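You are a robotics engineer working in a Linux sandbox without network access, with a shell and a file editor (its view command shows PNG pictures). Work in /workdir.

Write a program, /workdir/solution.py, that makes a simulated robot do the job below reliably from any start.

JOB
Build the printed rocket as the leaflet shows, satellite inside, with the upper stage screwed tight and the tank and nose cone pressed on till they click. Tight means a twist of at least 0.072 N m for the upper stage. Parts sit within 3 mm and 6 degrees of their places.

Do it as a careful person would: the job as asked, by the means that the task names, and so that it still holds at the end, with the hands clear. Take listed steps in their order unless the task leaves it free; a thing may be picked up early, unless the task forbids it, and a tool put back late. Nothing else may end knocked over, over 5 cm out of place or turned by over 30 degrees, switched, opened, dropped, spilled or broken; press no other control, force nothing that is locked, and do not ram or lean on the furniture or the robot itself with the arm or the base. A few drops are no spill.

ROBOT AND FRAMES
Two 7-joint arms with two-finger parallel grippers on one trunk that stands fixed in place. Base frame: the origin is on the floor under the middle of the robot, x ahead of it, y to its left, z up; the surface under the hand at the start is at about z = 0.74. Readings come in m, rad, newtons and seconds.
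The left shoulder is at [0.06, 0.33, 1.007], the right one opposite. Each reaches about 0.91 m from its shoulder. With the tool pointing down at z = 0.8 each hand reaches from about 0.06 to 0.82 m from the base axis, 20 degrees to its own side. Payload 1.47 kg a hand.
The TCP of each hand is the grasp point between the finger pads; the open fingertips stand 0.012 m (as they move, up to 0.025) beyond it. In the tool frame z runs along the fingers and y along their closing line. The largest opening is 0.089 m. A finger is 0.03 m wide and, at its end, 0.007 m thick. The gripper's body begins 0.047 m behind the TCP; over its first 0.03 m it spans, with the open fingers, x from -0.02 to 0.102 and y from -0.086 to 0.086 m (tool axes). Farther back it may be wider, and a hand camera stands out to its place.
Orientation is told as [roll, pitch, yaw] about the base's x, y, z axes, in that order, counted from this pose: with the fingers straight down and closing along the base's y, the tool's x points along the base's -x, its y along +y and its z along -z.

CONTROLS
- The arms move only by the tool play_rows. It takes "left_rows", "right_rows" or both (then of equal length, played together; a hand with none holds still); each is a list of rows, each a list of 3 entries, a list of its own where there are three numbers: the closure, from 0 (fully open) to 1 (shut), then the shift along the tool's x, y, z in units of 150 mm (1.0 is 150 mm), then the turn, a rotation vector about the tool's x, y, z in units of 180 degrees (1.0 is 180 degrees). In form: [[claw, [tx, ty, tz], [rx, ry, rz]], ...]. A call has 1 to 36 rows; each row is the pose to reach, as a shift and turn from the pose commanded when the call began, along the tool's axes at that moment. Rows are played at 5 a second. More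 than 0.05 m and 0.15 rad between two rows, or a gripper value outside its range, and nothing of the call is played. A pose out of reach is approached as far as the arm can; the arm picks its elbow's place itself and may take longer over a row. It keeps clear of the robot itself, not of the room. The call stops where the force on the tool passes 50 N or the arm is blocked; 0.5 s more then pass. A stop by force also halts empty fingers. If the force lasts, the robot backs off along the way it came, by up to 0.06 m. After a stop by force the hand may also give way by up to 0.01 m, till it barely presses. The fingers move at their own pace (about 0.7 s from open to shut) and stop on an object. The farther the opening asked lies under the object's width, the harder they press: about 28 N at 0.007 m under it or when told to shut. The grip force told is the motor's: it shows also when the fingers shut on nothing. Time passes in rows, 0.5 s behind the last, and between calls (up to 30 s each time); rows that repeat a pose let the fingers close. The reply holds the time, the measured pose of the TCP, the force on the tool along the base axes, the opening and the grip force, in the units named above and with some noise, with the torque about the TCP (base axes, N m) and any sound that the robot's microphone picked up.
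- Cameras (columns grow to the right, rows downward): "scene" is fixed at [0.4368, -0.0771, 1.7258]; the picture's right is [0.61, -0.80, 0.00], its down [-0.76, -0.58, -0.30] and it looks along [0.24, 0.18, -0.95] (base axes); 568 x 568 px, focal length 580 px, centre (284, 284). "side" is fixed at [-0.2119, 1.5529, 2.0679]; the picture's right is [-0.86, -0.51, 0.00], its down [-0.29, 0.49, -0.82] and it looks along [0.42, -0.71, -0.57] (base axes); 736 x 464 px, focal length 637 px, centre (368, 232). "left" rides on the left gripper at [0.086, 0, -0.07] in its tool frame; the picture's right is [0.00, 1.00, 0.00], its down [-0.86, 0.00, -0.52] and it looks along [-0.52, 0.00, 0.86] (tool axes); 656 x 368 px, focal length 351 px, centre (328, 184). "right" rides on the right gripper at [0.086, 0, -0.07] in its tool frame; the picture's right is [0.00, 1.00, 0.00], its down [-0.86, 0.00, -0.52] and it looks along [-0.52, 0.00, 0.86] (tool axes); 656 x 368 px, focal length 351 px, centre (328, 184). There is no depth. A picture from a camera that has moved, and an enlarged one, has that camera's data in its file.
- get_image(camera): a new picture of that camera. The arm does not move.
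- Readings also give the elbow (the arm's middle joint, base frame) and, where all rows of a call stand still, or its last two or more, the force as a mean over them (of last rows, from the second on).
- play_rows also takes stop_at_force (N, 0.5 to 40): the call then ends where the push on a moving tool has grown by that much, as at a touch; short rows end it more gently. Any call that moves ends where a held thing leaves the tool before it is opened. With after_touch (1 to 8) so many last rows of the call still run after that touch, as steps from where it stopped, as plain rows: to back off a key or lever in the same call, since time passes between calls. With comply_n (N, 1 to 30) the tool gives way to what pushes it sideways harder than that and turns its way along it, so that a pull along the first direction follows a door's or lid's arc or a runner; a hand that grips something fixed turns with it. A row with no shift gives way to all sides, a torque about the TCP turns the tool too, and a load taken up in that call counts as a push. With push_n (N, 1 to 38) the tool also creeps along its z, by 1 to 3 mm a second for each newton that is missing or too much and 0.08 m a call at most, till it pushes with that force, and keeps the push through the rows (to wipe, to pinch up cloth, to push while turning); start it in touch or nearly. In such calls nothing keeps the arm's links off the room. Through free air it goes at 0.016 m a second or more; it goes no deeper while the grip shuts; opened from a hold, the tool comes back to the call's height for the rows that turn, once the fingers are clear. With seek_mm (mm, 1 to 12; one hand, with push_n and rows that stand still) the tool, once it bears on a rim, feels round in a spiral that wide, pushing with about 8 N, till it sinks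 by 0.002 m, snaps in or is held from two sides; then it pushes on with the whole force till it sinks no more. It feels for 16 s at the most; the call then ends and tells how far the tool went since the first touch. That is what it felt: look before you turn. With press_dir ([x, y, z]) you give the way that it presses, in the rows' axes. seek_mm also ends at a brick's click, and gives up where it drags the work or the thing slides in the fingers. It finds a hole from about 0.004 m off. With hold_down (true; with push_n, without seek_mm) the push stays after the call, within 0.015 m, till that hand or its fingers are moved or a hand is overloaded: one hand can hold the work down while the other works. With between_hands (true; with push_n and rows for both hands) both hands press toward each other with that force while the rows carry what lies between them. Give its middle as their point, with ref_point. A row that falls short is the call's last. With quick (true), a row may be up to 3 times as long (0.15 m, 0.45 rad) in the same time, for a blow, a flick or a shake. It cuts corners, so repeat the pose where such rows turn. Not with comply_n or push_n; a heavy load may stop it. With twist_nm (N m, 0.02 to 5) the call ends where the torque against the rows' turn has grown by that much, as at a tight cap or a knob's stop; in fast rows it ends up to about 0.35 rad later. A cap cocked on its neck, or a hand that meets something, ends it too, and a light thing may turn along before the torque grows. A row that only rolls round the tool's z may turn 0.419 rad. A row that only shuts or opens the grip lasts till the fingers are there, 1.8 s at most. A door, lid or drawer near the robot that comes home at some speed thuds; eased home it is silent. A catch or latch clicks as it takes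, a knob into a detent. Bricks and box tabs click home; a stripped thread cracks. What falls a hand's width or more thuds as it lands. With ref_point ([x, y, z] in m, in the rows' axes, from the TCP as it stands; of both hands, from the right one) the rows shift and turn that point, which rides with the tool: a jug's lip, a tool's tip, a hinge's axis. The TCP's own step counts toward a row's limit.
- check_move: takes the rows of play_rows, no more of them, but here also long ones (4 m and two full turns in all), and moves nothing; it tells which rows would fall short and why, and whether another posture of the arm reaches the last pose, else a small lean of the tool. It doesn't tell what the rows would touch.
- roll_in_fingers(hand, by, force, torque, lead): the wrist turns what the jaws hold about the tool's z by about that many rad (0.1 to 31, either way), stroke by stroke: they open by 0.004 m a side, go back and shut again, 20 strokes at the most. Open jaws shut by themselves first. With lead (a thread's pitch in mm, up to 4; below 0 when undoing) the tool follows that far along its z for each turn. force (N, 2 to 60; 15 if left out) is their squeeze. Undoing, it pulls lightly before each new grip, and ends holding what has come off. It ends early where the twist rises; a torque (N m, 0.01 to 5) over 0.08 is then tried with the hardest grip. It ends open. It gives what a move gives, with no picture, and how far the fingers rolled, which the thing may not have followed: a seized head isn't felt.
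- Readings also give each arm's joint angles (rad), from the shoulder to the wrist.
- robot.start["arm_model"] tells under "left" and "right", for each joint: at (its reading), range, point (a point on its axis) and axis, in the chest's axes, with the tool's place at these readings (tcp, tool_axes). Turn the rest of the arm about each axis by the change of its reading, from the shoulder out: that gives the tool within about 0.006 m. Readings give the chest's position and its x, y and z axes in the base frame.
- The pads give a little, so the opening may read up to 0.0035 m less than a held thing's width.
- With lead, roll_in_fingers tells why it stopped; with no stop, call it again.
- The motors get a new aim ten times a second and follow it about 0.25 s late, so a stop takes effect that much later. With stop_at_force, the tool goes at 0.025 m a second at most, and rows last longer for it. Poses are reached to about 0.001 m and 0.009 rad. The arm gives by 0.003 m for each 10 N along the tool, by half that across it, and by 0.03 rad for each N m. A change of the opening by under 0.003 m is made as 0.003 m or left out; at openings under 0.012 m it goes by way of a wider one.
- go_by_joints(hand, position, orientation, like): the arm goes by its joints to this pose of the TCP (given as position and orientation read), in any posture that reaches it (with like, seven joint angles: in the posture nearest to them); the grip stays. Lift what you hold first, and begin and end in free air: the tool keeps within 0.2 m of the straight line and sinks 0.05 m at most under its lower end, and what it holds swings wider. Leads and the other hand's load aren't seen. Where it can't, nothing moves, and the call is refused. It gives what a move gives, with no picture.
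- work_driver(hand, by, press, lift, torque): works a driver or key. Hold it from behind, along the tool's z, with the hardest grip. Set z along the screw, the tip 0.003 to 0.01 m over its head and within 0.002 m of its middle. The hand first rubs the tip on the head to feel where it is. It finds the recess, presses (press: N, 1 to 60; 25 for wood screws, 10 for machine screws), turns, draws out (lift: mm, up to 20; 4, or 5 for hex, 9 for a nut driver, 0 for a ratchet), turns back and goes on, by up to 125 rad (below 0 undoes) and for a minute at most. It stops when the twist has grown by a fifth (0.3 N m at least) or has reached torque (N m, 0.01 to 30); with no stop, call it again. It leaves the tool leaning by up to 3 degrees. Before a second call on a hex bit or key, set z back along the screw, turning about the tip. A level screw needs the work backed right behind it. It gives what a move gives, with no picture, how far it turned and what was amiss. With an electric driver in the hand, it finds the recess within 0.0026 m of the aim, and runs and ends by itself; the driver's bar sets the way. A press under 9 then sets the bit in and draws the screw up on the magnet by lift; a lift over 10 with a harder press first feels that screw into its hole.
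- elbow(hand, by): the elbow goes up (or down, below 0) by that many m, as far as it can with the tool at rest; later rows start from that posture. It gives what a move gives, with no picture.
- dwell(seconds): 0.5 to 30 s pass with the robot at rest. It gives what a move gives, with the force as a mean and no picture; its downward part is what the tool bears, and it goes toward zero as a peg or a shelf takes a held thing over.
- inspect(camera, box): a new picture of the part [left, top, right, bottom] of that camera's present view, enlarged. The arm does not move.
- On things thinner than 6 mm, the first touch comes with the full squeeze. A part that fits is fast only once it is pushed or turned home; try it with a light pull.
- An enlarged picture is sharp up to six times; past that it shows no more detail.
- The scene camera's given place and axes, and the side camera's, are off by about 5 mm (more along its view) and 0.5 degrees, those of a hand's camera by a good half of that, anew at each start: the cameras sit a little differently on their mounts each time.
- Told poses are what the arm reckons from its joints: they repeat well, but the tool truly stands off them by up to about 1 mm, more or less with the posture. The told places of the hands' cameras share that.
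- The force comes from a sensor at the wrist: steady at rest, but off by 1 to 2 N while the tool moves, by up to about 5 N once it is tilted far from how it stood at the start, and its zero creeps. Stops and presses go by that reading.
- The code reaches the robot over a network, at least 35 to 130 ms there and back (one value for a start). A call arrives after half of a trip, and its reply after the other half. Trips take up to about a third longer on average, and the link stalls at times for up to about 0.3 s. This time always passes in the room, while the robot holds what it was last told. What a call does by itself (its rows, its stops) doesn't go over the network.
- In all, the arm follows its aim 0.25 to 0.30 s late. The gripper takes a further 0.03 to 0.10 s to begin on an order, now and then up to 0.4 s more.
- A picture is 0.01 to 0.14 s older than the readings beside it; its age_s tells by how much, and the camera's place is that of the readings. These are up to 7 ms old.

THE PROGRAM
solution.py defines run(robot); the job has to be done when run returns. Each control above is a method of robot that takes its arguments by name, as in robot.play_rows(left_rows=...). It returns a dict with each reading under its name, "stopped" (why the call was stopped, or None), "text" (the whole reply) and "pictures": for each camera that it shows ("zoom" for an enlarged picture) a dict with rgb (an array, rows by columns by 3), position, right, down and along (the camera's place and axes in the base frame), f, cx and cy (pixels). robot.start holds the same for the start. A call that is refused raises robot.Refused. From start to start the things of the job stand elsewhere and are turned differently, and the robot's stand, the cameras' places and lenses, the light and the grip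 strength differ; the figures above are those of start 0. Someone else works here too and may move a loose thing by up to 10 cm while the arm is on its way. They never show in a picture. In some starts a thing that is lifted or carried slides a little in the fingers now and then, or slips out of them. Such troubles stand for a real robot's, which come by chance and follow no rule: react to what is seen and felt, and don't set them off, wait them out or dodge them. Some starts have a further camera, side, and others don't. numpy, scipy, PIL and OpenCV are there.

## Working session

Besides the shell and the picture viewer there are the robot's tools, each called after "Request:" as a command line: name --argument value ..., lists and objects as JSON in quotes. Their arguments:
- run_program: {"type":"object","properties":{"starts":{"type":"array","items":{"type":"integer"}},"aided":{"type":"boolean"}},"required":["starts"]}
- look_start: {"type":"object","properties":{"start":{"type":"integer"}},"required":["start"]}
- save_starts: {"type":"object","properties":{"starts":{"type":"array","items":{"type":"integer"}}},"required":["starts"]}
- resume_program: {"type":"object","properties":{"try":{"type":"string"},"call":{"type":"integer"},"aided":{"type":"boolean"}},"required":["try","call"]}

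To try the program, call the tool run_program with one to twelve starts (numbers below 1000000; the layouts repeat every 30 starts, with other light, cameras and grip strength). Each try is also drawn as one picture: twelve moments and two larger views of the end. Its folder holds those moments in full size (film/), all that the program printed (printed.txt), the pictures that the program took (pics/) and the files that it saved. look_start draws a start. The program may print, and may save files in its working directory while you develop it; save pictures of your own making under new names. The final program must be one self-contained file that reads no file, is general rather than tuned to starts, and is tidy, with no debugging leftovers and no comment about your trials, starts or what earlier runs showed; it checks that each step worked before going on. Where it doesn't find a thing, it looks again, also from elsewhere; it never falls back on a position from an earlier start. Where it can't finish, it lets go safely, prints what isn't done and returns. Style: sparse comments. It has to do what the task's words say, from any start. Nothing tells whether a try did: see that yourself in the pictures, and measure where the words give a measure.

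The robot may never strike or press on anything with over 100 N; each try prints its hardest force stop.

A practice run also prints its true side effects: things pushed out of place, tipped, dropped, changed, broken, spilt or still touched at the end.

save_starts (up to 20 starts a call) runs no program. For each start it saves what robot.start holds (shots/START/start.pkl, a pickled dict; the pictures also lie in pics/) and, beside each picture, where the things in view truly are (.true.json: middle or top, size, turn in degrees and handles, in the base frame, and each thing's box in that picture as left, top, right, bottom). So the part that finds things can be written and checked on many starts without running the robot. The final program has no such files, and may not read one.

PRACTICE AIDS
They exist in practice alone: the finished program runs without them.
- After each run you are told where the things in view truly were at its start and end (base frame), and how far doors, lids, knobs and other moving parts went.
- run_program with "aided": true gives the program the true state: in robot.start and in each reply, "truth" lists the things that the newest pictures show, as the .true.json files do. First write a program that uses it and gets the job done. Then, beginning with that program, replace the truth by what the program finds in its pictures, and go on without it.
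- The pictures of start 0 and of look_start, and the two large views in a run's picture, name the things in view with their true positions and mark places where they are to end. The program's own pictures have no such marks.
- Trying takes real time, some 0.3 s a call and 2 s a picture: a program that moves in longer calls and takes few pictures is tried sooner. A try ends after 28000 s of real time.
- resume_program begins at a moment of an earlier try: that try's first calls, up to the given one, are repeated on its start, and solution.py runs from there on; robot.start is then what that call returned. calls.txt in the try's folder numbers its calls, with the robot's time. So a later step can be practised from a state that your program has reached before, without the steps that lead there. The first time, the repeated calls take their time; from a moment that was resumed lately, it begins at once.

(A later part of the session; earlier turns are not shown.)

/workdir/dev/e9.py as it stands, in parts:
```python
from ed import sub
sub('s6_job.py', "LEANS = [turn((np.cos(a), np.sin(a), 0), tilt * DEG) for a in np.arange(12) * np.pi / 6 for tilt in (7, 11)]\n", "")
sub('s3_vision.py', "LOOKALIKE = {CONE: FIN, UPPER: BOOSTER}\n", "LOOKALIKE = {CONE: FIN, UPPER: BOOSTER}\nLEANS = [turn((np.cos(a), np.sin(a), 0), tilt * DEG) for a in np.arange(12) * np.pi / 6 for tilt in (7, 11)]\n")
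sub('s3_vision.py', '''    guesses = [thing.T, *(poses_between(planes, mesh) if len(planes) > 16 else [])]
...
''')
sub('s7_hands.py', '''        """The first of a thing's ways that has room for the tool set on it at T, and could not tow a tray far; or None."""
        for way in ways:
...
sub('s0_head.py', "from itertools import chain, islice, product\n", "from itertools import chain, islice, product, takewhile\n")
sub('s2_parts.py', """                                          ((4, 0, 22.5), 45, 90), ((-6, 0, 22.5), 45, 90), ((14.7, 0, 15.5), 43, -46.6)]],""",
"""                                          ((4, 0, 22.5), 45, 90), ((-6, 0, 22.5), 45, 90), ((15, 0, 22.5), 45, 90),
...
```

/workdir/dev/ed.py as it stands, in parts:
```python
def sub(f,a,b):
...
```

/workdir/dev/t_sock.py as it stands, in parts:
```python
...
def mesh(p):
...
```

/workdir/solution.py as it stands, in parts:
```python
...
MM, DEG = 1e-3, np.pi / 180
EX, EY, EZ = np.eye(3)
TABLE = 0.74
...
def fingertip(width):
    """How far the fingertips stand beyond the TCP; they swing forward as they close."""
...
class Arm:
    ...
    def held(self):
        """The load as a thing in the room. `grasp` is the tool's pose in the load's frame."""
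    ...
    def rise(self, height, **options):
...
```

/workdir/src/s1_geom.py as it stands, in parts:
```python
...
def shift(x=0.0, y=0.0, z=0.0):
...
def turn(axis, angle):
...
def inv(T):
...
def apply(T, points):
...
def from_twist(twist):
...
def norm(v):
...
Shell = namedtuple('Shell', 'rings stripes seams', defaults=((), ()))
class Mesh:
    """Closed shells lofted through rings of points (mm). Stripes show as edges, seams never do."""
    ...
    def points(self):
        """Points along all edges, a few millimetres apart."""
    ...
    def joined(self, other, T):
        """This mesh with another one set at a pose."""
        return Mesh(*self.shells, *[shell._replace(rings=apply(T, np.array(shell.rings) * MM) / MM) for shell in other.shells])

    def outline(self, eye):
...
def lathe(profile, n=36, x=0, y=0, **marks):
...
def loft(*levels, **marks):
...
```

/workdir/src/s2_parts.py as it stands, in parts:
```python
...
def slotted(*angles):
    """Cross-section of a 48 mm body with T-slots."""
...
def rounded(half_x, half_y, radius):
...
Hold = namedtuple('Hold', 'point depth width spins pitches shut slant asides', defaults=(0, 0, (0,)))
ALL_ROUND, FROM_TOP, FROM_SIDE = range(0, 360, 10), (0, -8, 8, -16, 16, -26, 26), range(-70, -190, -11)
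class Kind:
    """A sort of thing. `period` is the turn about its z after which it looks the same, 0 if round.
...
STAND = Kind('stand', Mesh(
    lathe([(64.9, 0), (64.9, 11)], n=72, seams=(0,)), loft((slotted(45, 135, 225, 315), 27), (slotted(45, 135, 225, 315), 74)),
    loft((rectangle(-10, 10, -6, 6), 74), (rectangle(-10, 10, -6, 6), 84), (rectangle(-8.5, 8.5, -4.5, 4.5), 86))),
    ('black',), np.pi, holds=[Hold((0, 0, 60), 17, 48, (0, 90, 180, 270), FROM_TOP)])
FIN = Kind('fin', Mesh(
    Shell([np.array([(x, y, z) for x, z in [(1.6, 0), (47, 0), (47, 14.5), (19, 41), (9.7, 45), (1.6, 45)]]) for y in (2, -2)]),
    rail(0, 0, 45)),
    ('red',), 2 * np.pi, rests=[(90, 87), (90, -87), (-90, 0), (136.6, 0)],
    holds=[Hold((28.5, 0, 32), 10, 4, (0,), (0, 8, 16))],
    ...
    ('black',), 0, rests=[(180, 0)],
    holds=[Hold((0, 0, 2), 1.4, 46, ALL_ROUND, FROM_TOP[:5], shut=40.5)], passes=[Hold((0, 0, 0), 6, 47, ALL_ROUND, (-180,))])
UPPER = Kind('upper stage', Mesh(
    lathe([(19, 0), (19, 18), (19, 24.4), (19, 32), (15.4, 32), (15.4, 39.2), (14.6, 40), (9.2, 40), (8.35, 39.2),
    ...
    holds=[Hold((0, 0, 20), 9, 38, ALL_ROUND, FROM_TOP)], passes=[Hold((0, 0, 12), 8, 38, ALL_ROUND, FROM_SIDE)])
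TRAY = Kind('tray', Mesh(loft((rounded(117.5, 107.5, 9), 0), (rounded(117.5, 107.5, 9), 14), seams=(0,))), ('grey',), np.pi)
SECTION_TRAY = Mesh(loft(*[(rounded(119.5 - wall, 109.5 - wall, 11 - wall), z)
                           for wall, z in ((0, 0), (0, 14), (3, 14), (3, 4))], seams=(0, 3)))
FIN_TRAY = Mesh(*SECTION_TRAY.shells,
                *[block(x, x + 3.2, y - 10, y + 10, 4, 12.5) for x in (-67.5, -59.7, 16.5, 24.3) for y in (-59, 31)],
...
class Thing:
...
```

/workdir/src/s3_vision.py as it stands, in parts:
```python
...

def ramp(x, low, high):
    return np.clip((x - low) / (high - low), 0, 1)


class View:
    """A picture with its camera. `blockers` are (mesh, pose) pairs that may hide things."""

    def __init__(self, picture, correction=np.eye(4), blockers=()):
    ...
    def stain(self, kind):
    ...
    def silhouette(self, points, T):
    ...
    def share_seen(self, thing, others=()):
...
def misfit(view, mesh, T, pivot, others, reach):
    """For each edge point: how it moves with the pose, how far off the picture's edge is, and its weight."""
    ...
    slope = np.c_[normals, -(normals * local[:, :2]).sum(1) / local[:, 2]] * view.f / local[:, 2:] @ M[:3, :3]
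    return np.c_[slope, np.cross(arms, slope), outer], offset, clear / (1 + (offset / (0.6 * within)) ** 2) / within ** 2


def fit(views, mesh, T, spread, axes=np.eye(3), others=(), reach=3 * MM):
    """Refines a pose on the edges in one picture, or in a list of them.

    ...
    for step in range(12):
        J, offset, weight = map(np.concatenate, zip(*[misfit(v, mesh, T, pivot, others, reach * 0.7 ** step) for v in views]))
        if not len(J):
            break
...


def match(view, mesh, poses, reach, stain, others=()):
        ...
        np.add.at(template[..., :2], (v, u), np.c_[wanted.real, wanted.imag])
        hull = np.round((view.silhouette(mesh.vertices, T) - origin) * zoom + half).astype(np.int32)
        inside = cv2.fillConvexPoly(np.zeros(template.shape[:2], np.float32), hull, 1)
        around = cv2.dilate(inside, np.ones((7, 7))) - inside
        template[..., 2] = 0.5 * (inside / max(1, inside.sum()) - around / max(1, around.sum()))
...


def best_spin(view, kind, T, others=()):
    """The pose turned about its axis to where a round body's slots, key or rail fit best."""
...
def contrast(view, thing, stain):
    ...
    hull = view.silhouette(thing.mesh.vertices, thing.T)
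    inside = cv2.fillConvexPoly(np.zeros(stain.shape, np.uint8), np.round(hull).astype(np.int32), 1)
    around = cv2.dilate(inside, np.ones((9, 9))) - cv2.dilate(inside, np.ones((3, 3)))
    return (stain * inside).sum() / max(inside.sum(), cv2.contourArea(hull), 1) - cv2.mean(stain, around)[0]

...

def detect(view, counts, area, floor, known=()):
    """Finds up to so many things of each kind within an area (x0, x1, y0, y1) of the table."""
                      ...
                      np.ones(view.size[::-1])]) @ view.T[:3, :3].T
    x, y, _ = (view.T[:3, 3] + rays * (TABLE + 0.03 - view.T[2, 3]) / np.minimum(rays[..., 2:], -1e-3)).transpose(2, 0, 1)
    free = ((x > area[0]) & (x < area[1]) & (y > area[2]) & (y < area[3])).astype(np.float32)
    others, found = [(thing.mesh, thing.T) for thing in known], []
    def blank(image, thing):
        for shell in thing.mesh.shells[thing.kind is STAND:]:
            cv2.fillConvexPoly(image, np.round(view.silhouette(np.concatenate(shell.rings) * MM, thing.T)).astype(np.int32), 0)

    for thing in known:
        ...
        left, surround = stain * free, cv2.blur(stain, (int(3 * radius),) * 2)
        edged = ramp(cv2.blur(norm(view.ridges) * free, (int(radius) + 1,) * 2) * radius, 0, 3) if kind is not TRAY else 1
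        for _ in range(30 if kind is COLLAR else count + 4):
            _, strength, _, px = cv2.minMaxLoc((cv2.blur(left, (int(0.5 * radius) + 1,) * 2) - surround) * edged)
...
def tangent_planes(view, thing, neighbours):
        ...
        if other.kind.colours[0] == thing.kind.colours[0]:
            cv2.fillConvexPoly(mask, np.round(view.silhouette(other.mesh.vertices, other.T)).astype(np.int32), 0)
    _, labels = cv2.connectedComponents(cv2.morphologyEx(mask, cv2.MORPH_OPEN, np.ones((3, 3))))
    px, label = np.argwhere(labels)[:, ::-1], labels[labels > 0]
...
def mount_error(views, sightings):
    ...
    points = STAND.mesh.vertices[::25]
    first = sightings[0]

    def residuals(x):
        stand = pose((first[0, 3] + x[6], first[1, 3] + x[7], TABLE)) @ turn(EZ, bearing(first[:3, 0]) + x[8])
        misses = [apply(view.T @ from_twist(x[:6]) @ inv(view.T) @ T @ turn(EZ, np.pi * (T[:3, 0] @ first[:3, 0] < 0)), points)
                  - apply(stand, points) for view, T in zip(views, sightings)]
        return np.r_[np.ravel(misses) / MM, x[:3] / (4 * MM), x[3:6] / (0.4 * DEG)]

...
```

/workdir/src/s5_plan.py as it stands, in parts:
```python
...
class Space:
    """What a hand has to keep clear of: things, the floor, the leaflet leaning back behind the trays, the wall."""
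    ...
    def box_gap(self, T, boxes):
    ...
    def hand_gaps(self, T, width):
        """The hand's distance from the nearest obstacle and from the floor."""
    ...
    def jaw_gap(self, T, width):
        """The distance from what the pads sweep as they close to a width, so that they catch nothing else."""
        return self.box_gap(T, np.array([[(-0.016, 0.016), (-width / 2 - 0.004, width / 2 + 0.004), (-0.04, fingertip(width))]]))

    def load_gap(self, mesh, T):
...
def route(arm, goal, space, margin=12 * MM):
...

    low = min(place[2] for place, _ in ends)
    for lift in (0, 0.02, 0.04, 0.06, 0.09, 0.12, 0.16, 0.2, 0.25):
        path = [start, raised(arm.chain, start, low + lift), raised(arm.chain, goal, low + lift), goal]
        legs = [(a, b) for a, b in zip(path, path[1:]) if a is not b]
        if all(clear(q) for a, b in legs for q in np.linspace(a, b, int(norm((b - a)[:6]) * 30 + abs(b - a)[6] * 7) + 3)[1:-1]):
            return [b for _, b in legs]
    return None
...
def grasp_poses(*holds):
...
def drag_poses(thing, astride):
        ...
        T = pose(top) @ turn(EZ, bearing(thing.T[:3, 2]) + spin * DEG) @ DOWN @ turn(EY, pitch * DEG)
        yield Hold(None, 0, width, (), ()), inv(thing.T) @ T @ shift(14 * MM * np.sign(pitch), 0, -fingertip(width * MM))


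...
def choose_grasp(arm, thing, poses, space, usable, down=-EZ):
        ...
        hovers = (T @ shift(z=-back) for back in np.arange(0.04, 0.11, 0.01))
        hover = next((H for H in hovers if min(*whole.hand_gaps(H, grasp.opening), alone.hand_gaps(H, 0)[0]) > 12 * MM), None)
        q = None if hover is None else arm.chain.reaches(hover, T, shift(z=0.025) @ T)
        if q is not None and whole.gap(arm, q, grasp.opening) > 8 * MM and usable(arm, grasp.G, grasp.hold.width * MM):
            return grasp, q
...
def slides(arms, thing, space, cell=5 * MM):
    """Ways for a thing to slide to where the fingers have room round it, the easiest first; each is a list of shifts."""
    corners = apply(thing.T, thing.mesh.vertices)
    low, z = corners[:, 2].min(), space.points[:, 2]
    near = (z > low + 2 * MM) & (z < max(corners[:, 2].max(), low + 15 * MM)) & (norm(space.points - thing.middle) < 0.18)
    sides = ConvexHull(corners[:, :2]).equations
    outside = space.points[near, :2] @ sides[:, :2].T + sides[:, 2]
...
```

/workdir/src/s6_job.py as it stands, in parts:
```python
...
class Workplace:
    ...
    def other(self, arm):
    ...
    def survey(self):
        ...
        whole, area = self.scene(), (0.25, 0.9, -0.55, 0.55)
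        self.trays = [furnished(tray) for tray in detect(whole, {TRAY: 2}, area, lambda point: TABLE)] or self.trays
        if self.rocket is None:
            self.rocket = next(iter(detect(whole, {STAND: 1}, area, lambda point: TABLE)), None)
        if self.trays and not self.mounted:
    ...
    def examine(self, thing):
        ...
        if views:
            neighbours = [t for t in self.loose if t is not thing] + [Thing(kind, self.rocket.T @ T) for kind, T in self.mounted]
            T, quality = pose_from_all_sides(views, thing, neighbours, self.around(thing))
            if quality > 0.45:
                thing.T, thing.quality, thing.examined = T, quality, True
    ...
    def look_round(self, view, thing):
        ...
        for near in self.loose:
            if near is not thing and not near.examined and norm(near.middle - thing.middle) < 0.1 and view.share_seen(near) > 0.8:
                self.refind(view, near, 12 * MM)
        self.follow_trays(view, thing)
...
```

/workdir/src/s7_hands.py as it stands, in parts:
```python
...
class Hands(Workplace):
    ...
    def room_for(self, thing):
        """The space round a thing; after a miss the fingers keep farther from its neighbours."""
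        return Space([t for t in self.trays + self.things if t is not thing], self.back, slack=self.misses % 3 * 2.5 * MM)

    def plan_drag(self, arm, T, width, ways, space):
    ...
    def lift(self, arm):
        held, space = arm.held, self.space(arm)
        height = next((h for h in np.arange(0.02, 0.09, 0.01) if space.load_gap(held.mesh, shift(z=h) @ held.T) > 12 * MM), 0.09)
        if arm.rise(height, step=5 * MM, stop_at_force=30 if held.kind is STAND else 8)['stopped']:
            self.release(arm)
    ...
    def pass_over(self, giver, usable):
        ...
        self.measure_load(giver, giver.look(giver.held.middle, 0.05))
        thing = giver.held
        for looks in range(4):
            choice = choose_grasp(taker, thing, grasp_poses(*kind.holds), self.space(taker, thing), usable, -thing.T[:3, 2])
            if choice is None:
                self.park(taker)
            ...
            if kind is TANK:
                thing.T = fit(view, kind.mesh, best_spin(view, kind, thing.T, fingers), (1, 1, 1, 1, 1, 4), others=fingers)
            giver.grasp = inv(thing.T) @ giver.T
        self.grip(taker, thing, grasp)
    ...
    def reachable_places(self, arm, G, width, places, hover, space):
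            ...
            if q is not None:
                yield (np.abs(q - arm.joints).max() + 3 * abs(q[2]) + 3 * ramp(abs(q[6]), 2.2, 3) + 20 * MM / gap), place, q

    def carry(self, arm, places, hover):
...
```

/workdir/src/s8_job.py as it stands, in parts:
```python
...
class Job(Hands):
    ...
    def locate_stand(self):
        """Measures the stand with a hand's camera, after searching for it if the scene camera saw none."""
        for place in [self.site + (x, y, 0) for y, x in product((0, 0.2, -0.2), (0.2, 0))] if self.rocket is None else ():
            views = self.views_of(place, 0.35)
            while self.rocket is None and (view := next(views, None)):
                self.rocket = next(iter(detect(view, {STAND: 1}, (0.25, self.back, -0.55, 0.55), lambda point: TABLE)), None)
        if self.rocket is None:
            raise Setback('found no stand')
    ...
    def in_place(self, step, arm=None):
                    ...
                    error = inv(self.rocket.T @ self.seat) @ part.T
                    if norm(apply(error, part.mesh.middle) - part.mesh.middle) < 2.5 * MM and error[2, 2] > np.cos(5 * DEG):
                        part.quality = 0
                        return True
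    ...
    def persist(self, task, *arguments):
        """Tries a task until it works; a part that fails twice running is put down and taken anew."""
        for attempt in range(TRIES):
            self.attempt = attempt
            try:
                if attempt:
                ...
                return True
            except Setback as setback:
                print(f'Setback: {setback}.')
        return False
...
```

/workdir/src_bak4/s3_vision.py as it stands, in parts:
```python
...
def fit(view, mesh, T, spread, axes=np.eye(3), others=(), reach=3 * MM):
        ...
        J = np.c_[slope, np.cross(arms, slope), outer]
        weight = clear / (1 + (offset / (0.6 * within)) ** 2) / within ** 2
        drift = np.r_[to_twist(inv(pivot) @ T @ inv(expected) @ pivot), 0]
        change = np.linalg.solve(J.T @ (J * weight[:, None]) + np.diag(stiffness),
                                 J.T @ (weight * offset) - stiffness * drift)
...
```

```bash
cd /workdir/dev && cat > e10.py <<'E'
from ed import sub
sub('s1_geom.py', """        return Mesh(*self.shells, *[shell._replace(rings=apply(T, np.array(shell.rings) * MM) / MM) for shell in other.shells])
""", """        moved = [shell._replace(rings=apply(T, np.array(shell.rings) * MM) / MM) for shell in other.shells]
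        return Mesh(*self.shells, *moved)
""")
sub('s2_parts.py', """    lathe([(64.9, 0), (64.9, 11)], n=72, seams=(0,)), loft((slotted(45, 135, 225, 315), 27), (slotted(45, 135, 225, 315), 74)),
""", """    lathe([(64.9, 0), (64.9, 11)], n=72, seams=(0,)),
    loft((slotted(45, 135, 225, 315), 27), (slotted(45, 135, 225, 315), 74)),
""")
sub('s2_parts.py', """    Shell([np.array([(x, y, z) for x, z in [(1.6, 0), (47, 0), (47, 14.5), (19, 41), (9.7, 45), (1.6, 45)]]) for y in (2, -2)]),
""", """    Shell([np.array([(x, y, z) for x, z in [(1.6, 0), (47, 0), (47, 14.5), (19, 41), (9.7, 45), (1.6, 45)]])
           for y in (2, -2)]),
""")
sub('s2_parts.py', """shut=40.5)], passes=[Hold((0, 0, 0), 6, 47, ALL_ROUND, (-180,))])""", """shut=40.5)],
    passes=[Hold((0, 0, 0), 6, 47, ALL_ROUND, (-180,))])""")
sub('s2_parts.py', """TRAY = Kind('tray', Mesh(loft((rounded(117.5, 107.5, 9), 0), (rounded(117.5, 107.5, 9), 14), seams=(0,))), ('grey',), np.pi)
""", """TRAY = Kind('tray', Mesh(
    loft((rounded(117.5, 107.5, 9), 0), (rounded(117.5, 107.5, 9), 14), seams=(0,))),
    ('grey',), np.pi)
""")
sub('s3_vision.py', """    return np.c_[slope, np.cross(arms, slope), outer], offset, clear / (1 + (offset / (0.6 * within)) ** 2) / within ** 2
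""", """    weight = clear / (1 + (offset / (0.6 * within)) ** 2) / within ** 2
    return np.c_[slope, np.cross(arms, slope), outer], offset, weight
""")
sub('s3_vision.py', """        J, offset, weight = map(np.concatenate, zip(*[misfit(v, mesh, T, pivot, others, reach * 0.7 ** step) for v in views]))
""", """        misfits = [misfit(view, mesh, T, pivot, others, reach * 0.7 ** step) for view in views]
        J, offset, weight = map(np.concatenate, zip(*misfits))
""")
sub('s3_vision.py', """    x, y, _ = (view.T[:3, 3] + rays * (TABLE + 0.03 - view.T[2, 3]) / np.minimum(rays[..., 2:], -1e-3)).transpose(2, 0, 1)
""", """    lengths = (TABLE + 0.03 - view.T[2, 3]) / np.minimum(rays[..., 2:], -1e-3)
    x, y, _ = (view.T[:3, 3] + rays * lengths).transpose(2, 0, 1)
""")
sub('s3_vision.py', """def ramp(x, low, high):
    return np.clip((x - low) / (high - low), 0, 1)
""", """def ramp(x, low, high):
    return np.clip((x - low) / (high - low), 0, 1)


def paint(image, hull, value):
    return cv2.fillConvexPoly(image, np.round(hull).astype(np.int32), value)
""")
sub('s3_vision.py', """            cv2.fillConvexPoly(image, np.round(view.silhouette(np.concatenate(shell.rings) * MM, thing.T)).astype(np.int32), 0)
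""", """            paint(image, view.silhouette(np.concatenate(shell.rings) * MM, thing.T), 0)
""")
sub('s3_vision.py', """            cv2.fillConvexPoly(mask, np.round(view.silhouette(other.mesh.vertices, other.T)).astype(np.int32), 0)
""", """            paint(mask, view.silhouette(other.mesh.vertices, other.T), 0)
""")
sub('s3_vision.py', """    inside = cv2.fillConvexPoly(np.zeros(stain.shape, np.uint8), np.round(hull).astype(np.int32), 1)
""", """    inside = paint(np.zeros(stain.shape, np.uint8), hull, 1)
""")
sub('s3_vision.py', """        hull = np.round((view.silhouette(mesh.vertices, T) - origin) * zoom + half).astype(np.int32)
        inside = cv2.fillConvexPoly(np.zeros(template.shape[:2], np.float32), hull, 1)
""", """        hull = (view.silhouette(mesh.vertices, T) - origin) * zoom + half
        inside = paint(np.zeros(template.shape[:2], np.float32), hull, 1)
""")
sub('s3_vision.py', """        edged = ramp(cv2.blur(norm(view.ridges) * free, (int(radius) + 1,) * 2) * radius, 0, 3) if kind is not TRAY else 1
""", """        edged = 1 if kind is TRAY else ramp(cv2.blur(norm(view.ridges) * free, (int(radius) + 1,) * 2) * radius, 0, 3)
""")
sub('s3_vision.py', """    first = sightings[0]

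""", """    first = sightings[0]
    sightings = [T @ turn(EZ, np.pi * (T[:3, 0] @ first[:3, 0] < 0)) for T in sightings]

""")
sub('s3_vision.py', """        misses = [apply(view.T @ from_twist(x[:6]) @ inv(view.T) @ T @ turn(EZ, np.pi * (T[:3, 0] @ first[:3, 0] < 0)), points)
                  - apply(stand, points) for view, T in zip(views, sightings)]
""", """        misses = [apply(view.T @ from_twist(x[:6]) @ inv(view.T) @ T, points) - apply(stand, points)
                  for view, T in zip(views, sightings)]
""")
sub('s5_plan.py', """        return self.box_gap(T, np.array([[(-0.016, 0.016), (-width / 2 - 0.004, width / 2 + 0.004), (-0.04, fingertip(width))]]))
""", """        half = width / 2 + 0.004
        return self.box_gap(T, np.array([[(-0.016, 0.016), (-half, half), (-0.04, fingertip(width))]]))
""")
sub('s5_plan.py', """    low = min(place[2] for place, _ in ends)
""", """    def between(a, b):
        return np.linspace(a, b, int(norm((b - a)[:6]) * 30 + abs(b - a)[6] * 7) + 3)[1:-1]

    low = min(place[2] for place, _ in ends)
""")
sub('s5_plan.py', """for q in np.linspace(a, b, int(norm((b - a)[:6]) * 30 + abs(b - a)[6] * 7) + 3)[1:-1]):
            return [b""", """for q in between(a, b)):
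            return [b""")
sub('s5_plan.py', """        yield Hold(None, 0, width, (), ()), inv(thing.T) @ T @ shift(14 * MM * np.sign(pitch), 0, -fingertip(width * MM))
""", """        T = T @ shift(14 * MM * np.sign(pitch), 0, -fingertip(width * MM))
        yield Hold(None, 0, width, (), ()), inv(thing.T) @ T
""")
sub('s5_plan.py', """        hover = next((H for H in hovers if min(*whole.hand_gaps(H, grasp.opening), alone.hand_gaps(H, 0)[0]) > 12 * MM), None)
""", """        hover = next((H for H in hovers
                      if min(*whole.hand_gaps(H, grasp.opening), alone.hand_gaps(H, 0)[0]) > 12 * MM), None)
""")
sub('s5_plan.py', '''"""Ways for a thing to slide to where the fingers have room round it, the easiest first; each is a list of shifts."""''',
 '''"""Ways (lists of shifts) for a thing to slide to where the fingers have room round it, the easiest first."""''')
sub('s5_plan.py', """    low, z = corners[:, 2].min(), space.points[:, 2]
    near = (z > low + 2 * MM) & (z < max(corners[:, 2].max(), low + 15 * MM)) & (norm(space.points - thing.middle) < 0.18)
""", """    low, high, z = corners[:, 2].min(), corners[:, 2].max(), space.points[:, 2]
    near = (z > low + 2 * MM) & (z < max(high, low + 15 * MM)) & (norm(space.points - thing.middle) < 0.18)
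""")
sub('s6_job.py', """            neighbours = [t for t in self.loose if t is not thing] + [Thing(kind, self.rocket.T @ T) for kind, T in self.mounted]
""", """            neighbours = [t for t in self.loose if t is not thing]
            neighbours += [Thing(kind, self.rocket.T @ seat) for kind, seat in self.mounted]
""")
sub('s6_job.py', """            if near is not thing and not near.examined and norm(near.middle - thing.middle) < 0.1 and view.share_seen(near) > 0.8:
""", """            if (near is not thing and not near.examined and norm(near.middle - thing.middle) < 0.1
                    and view.share_seen(near) > 0.8):
""")
sub('s7_hands.py', """        return Space([t for t in self.trays + self.things if t is not thing], self.back, slack=self.misses % 3 * 2.5 * MM)
""", """        others = [t for t in self.trays + self.things if t is not thing]
        return Space(others, self.back, slack=self.misses % 3 * 2.5 * MM)
""")
sub('s7_hands.py', """        height = next((h for h in np.arange(0.02, 0.09, 0.01) if space.load_gap(held.mesh, shift(z=h) @ held.T) > 12 * MM), 0.09)
        if arm.rise(height, step""", """        clear = (h for h in np.arange(0.02, 0.09, 0.01) if space.load_gap(held.mesh, shift(z=h) @ held.T) > 12 * MM)
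        if arm.rise(next(clear, 0.09), step""")
sub('s7_hands.py', """        thing = giver.held
        for looks in range(4):
            choice = choose_grasp(taker, thing, grasp_poses(*kind.holds), self.space(taker, thing), usable, -thing.T[:3, 2])
""", """        thing, holds = giver.held, grasp_poses(*kind.holds)
        for looks in range(4):
            choice = choose_grasp(taker, thing, holds, self.space(taker, thing), usable, -thing.T[:3, 2])
""")
sub('s7_hands.py', """                thing.T = fit(view, kind.mesh, best_spin(view, kind, thing.T, fingers), (1, 1, 1, 1, 1, 4), others=fingers)
""", """                spun = best_spin(view, kind, thing.T, fingers)
                thing.T = fit(view, kind.mesh, spun, (1, 1, 1, 1, 1, 4), others=fingers)
""")
sub('s7_hands.py', """                yield (np.abs(q - arm.joints).max() + 3 * abs(q[2]) + 3 * ramp(abs(q[6]), 2.2, 3) + 20 * MM / gap), place, q
""", """                cost = np.abs(q - arm.joints).max() + 3 * abs(q[2]) + 3 * ramp(abs(q[6]), 2.2, 3) + 20 * MM / gap
                yield cost, place, q
""")
sub('s8_job.py', """        for place in [self.site + (x, y, 0) for y, x in product((0, 0.2, -0.2), (0.2, 0))] if self.rocket is None else ():
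            views = self.views_of(place, 0.35)
            while self.rocket is None and (view := next(views, None)):
                self.rocket = next(iter(detect(view, {STAND: 1}, (0.25, self.back, -0.55, 0.55), lambda point: TABLE)), None)
""", """        for y, x in product((0, 0.2, -0.2), (0.2, 0)):
            views = self.views_of(self.site + (x, y, 0), 0.35)
            while self.rocket is None and (view := next(views, None)):
                self.rocket = next(iter(detect(view, {STAND: 1}, (0.25, self.back, -0.55, 0.55))), None)
""")
sub('s3_vision.py', "def detect(view, counts, area, floor, known=()):", "def detect(view, counts, area, floor=lambda point: TABLE, known=()):")
sub('s6_job.py', "detect(whole, {TRAY: 2}, area, lambda point: TABLE)", "detect(whole, {TRAY: 2}, area)")
sub('s6_job.py', "detect(whole, {STAND: 1}, area, lambda point: TABLE)", "detect(whole, {STAND: 1}, area)")
sub('s8_job.py', """                    if norm(apply(error, part.mesh.middle) - part.mesh.middle) < 2.5 * MM and error[2, 2] > np.cos(5 * DEG):
""", """                    distance = norm(apply(error, part.mesh.middle) - part.mesh.middle)
                    if distance < 2.5 * MM and error[2, 2] > np.cos(5 * DEG):
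""")
sub('s8_job.py', "            except Setback as setback:\n                print", "            except (Setback, ValueError, cv2.error) as setback:\n                print")
sub('s8_job.py', '''"""Tries a task until it works; a part that fails twice running is put down and taken anew."""''',
 '''"""Tries a task until it works; a part that fails twice running is put down and taken anew.

        A fit that breaks down on a poor picture counts as a setback, too.
        """''')
E
python3 e10.py && cd .. && grep -nE '^.{121,}$' src/*.py; python3 build.py && python3 -m py_compile solution.py && cd dev && sed -n 1,30p t_st.py && python3 t_st.py 032_start19 2>&1 | tail -5
```

```text
from off import *
import time
for a in sys.argv[1:]:
    run,_,n=a.partition(':')
    if n:
        f=[f for f in sorted(glob.glob(f'../runs/{run}/s[0-9]*.pkl')) if int(f[-7:-4])<=int(n)][-1]; j=job(f); v=load(run,int(n))
        j.loose=[t for t in v.things if t.kind not in (STAND,TRAY)]; j.trays=[furnished(t) for t in v.things if t.kind is TRAY]
    else: j=job(sorted(glob.glob(f'/workdir/runs/{run}/s[0-9]*.pkl'))[-1])
    step=STEPS[len(j.mounted)]
    places, space = [j.rocket.T @ seat for seat in step.seats], Space([j.rocket], 9)
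    def usable(arm, G, width):
        return G[2, 2] < -0.7 and any(j.reachable_places(arm, G, width, places, hover_over(step), space))
    for th in j.loose:
        if th.kind is step.kind:
            t0=time.time(); r=j.plan_pick(j.nearer_arm(th.middle),th,usable)
            print(a,show(th.T),r and (r[0].name,r[1].hold[:3],show(r[1].G),'tilt',round(angle_between((th.T@r[1].G)[:3,2],-EZ)/DEG),round(r[1].cost,1)),f'{time.time()-t0:.1f}')
```

```bash
cd /workdir && cp solution.py solution_v1.txt && md5sum solution.py
```

```text
393e5894afea3f19ffaae59540fc5937  solution.py
```

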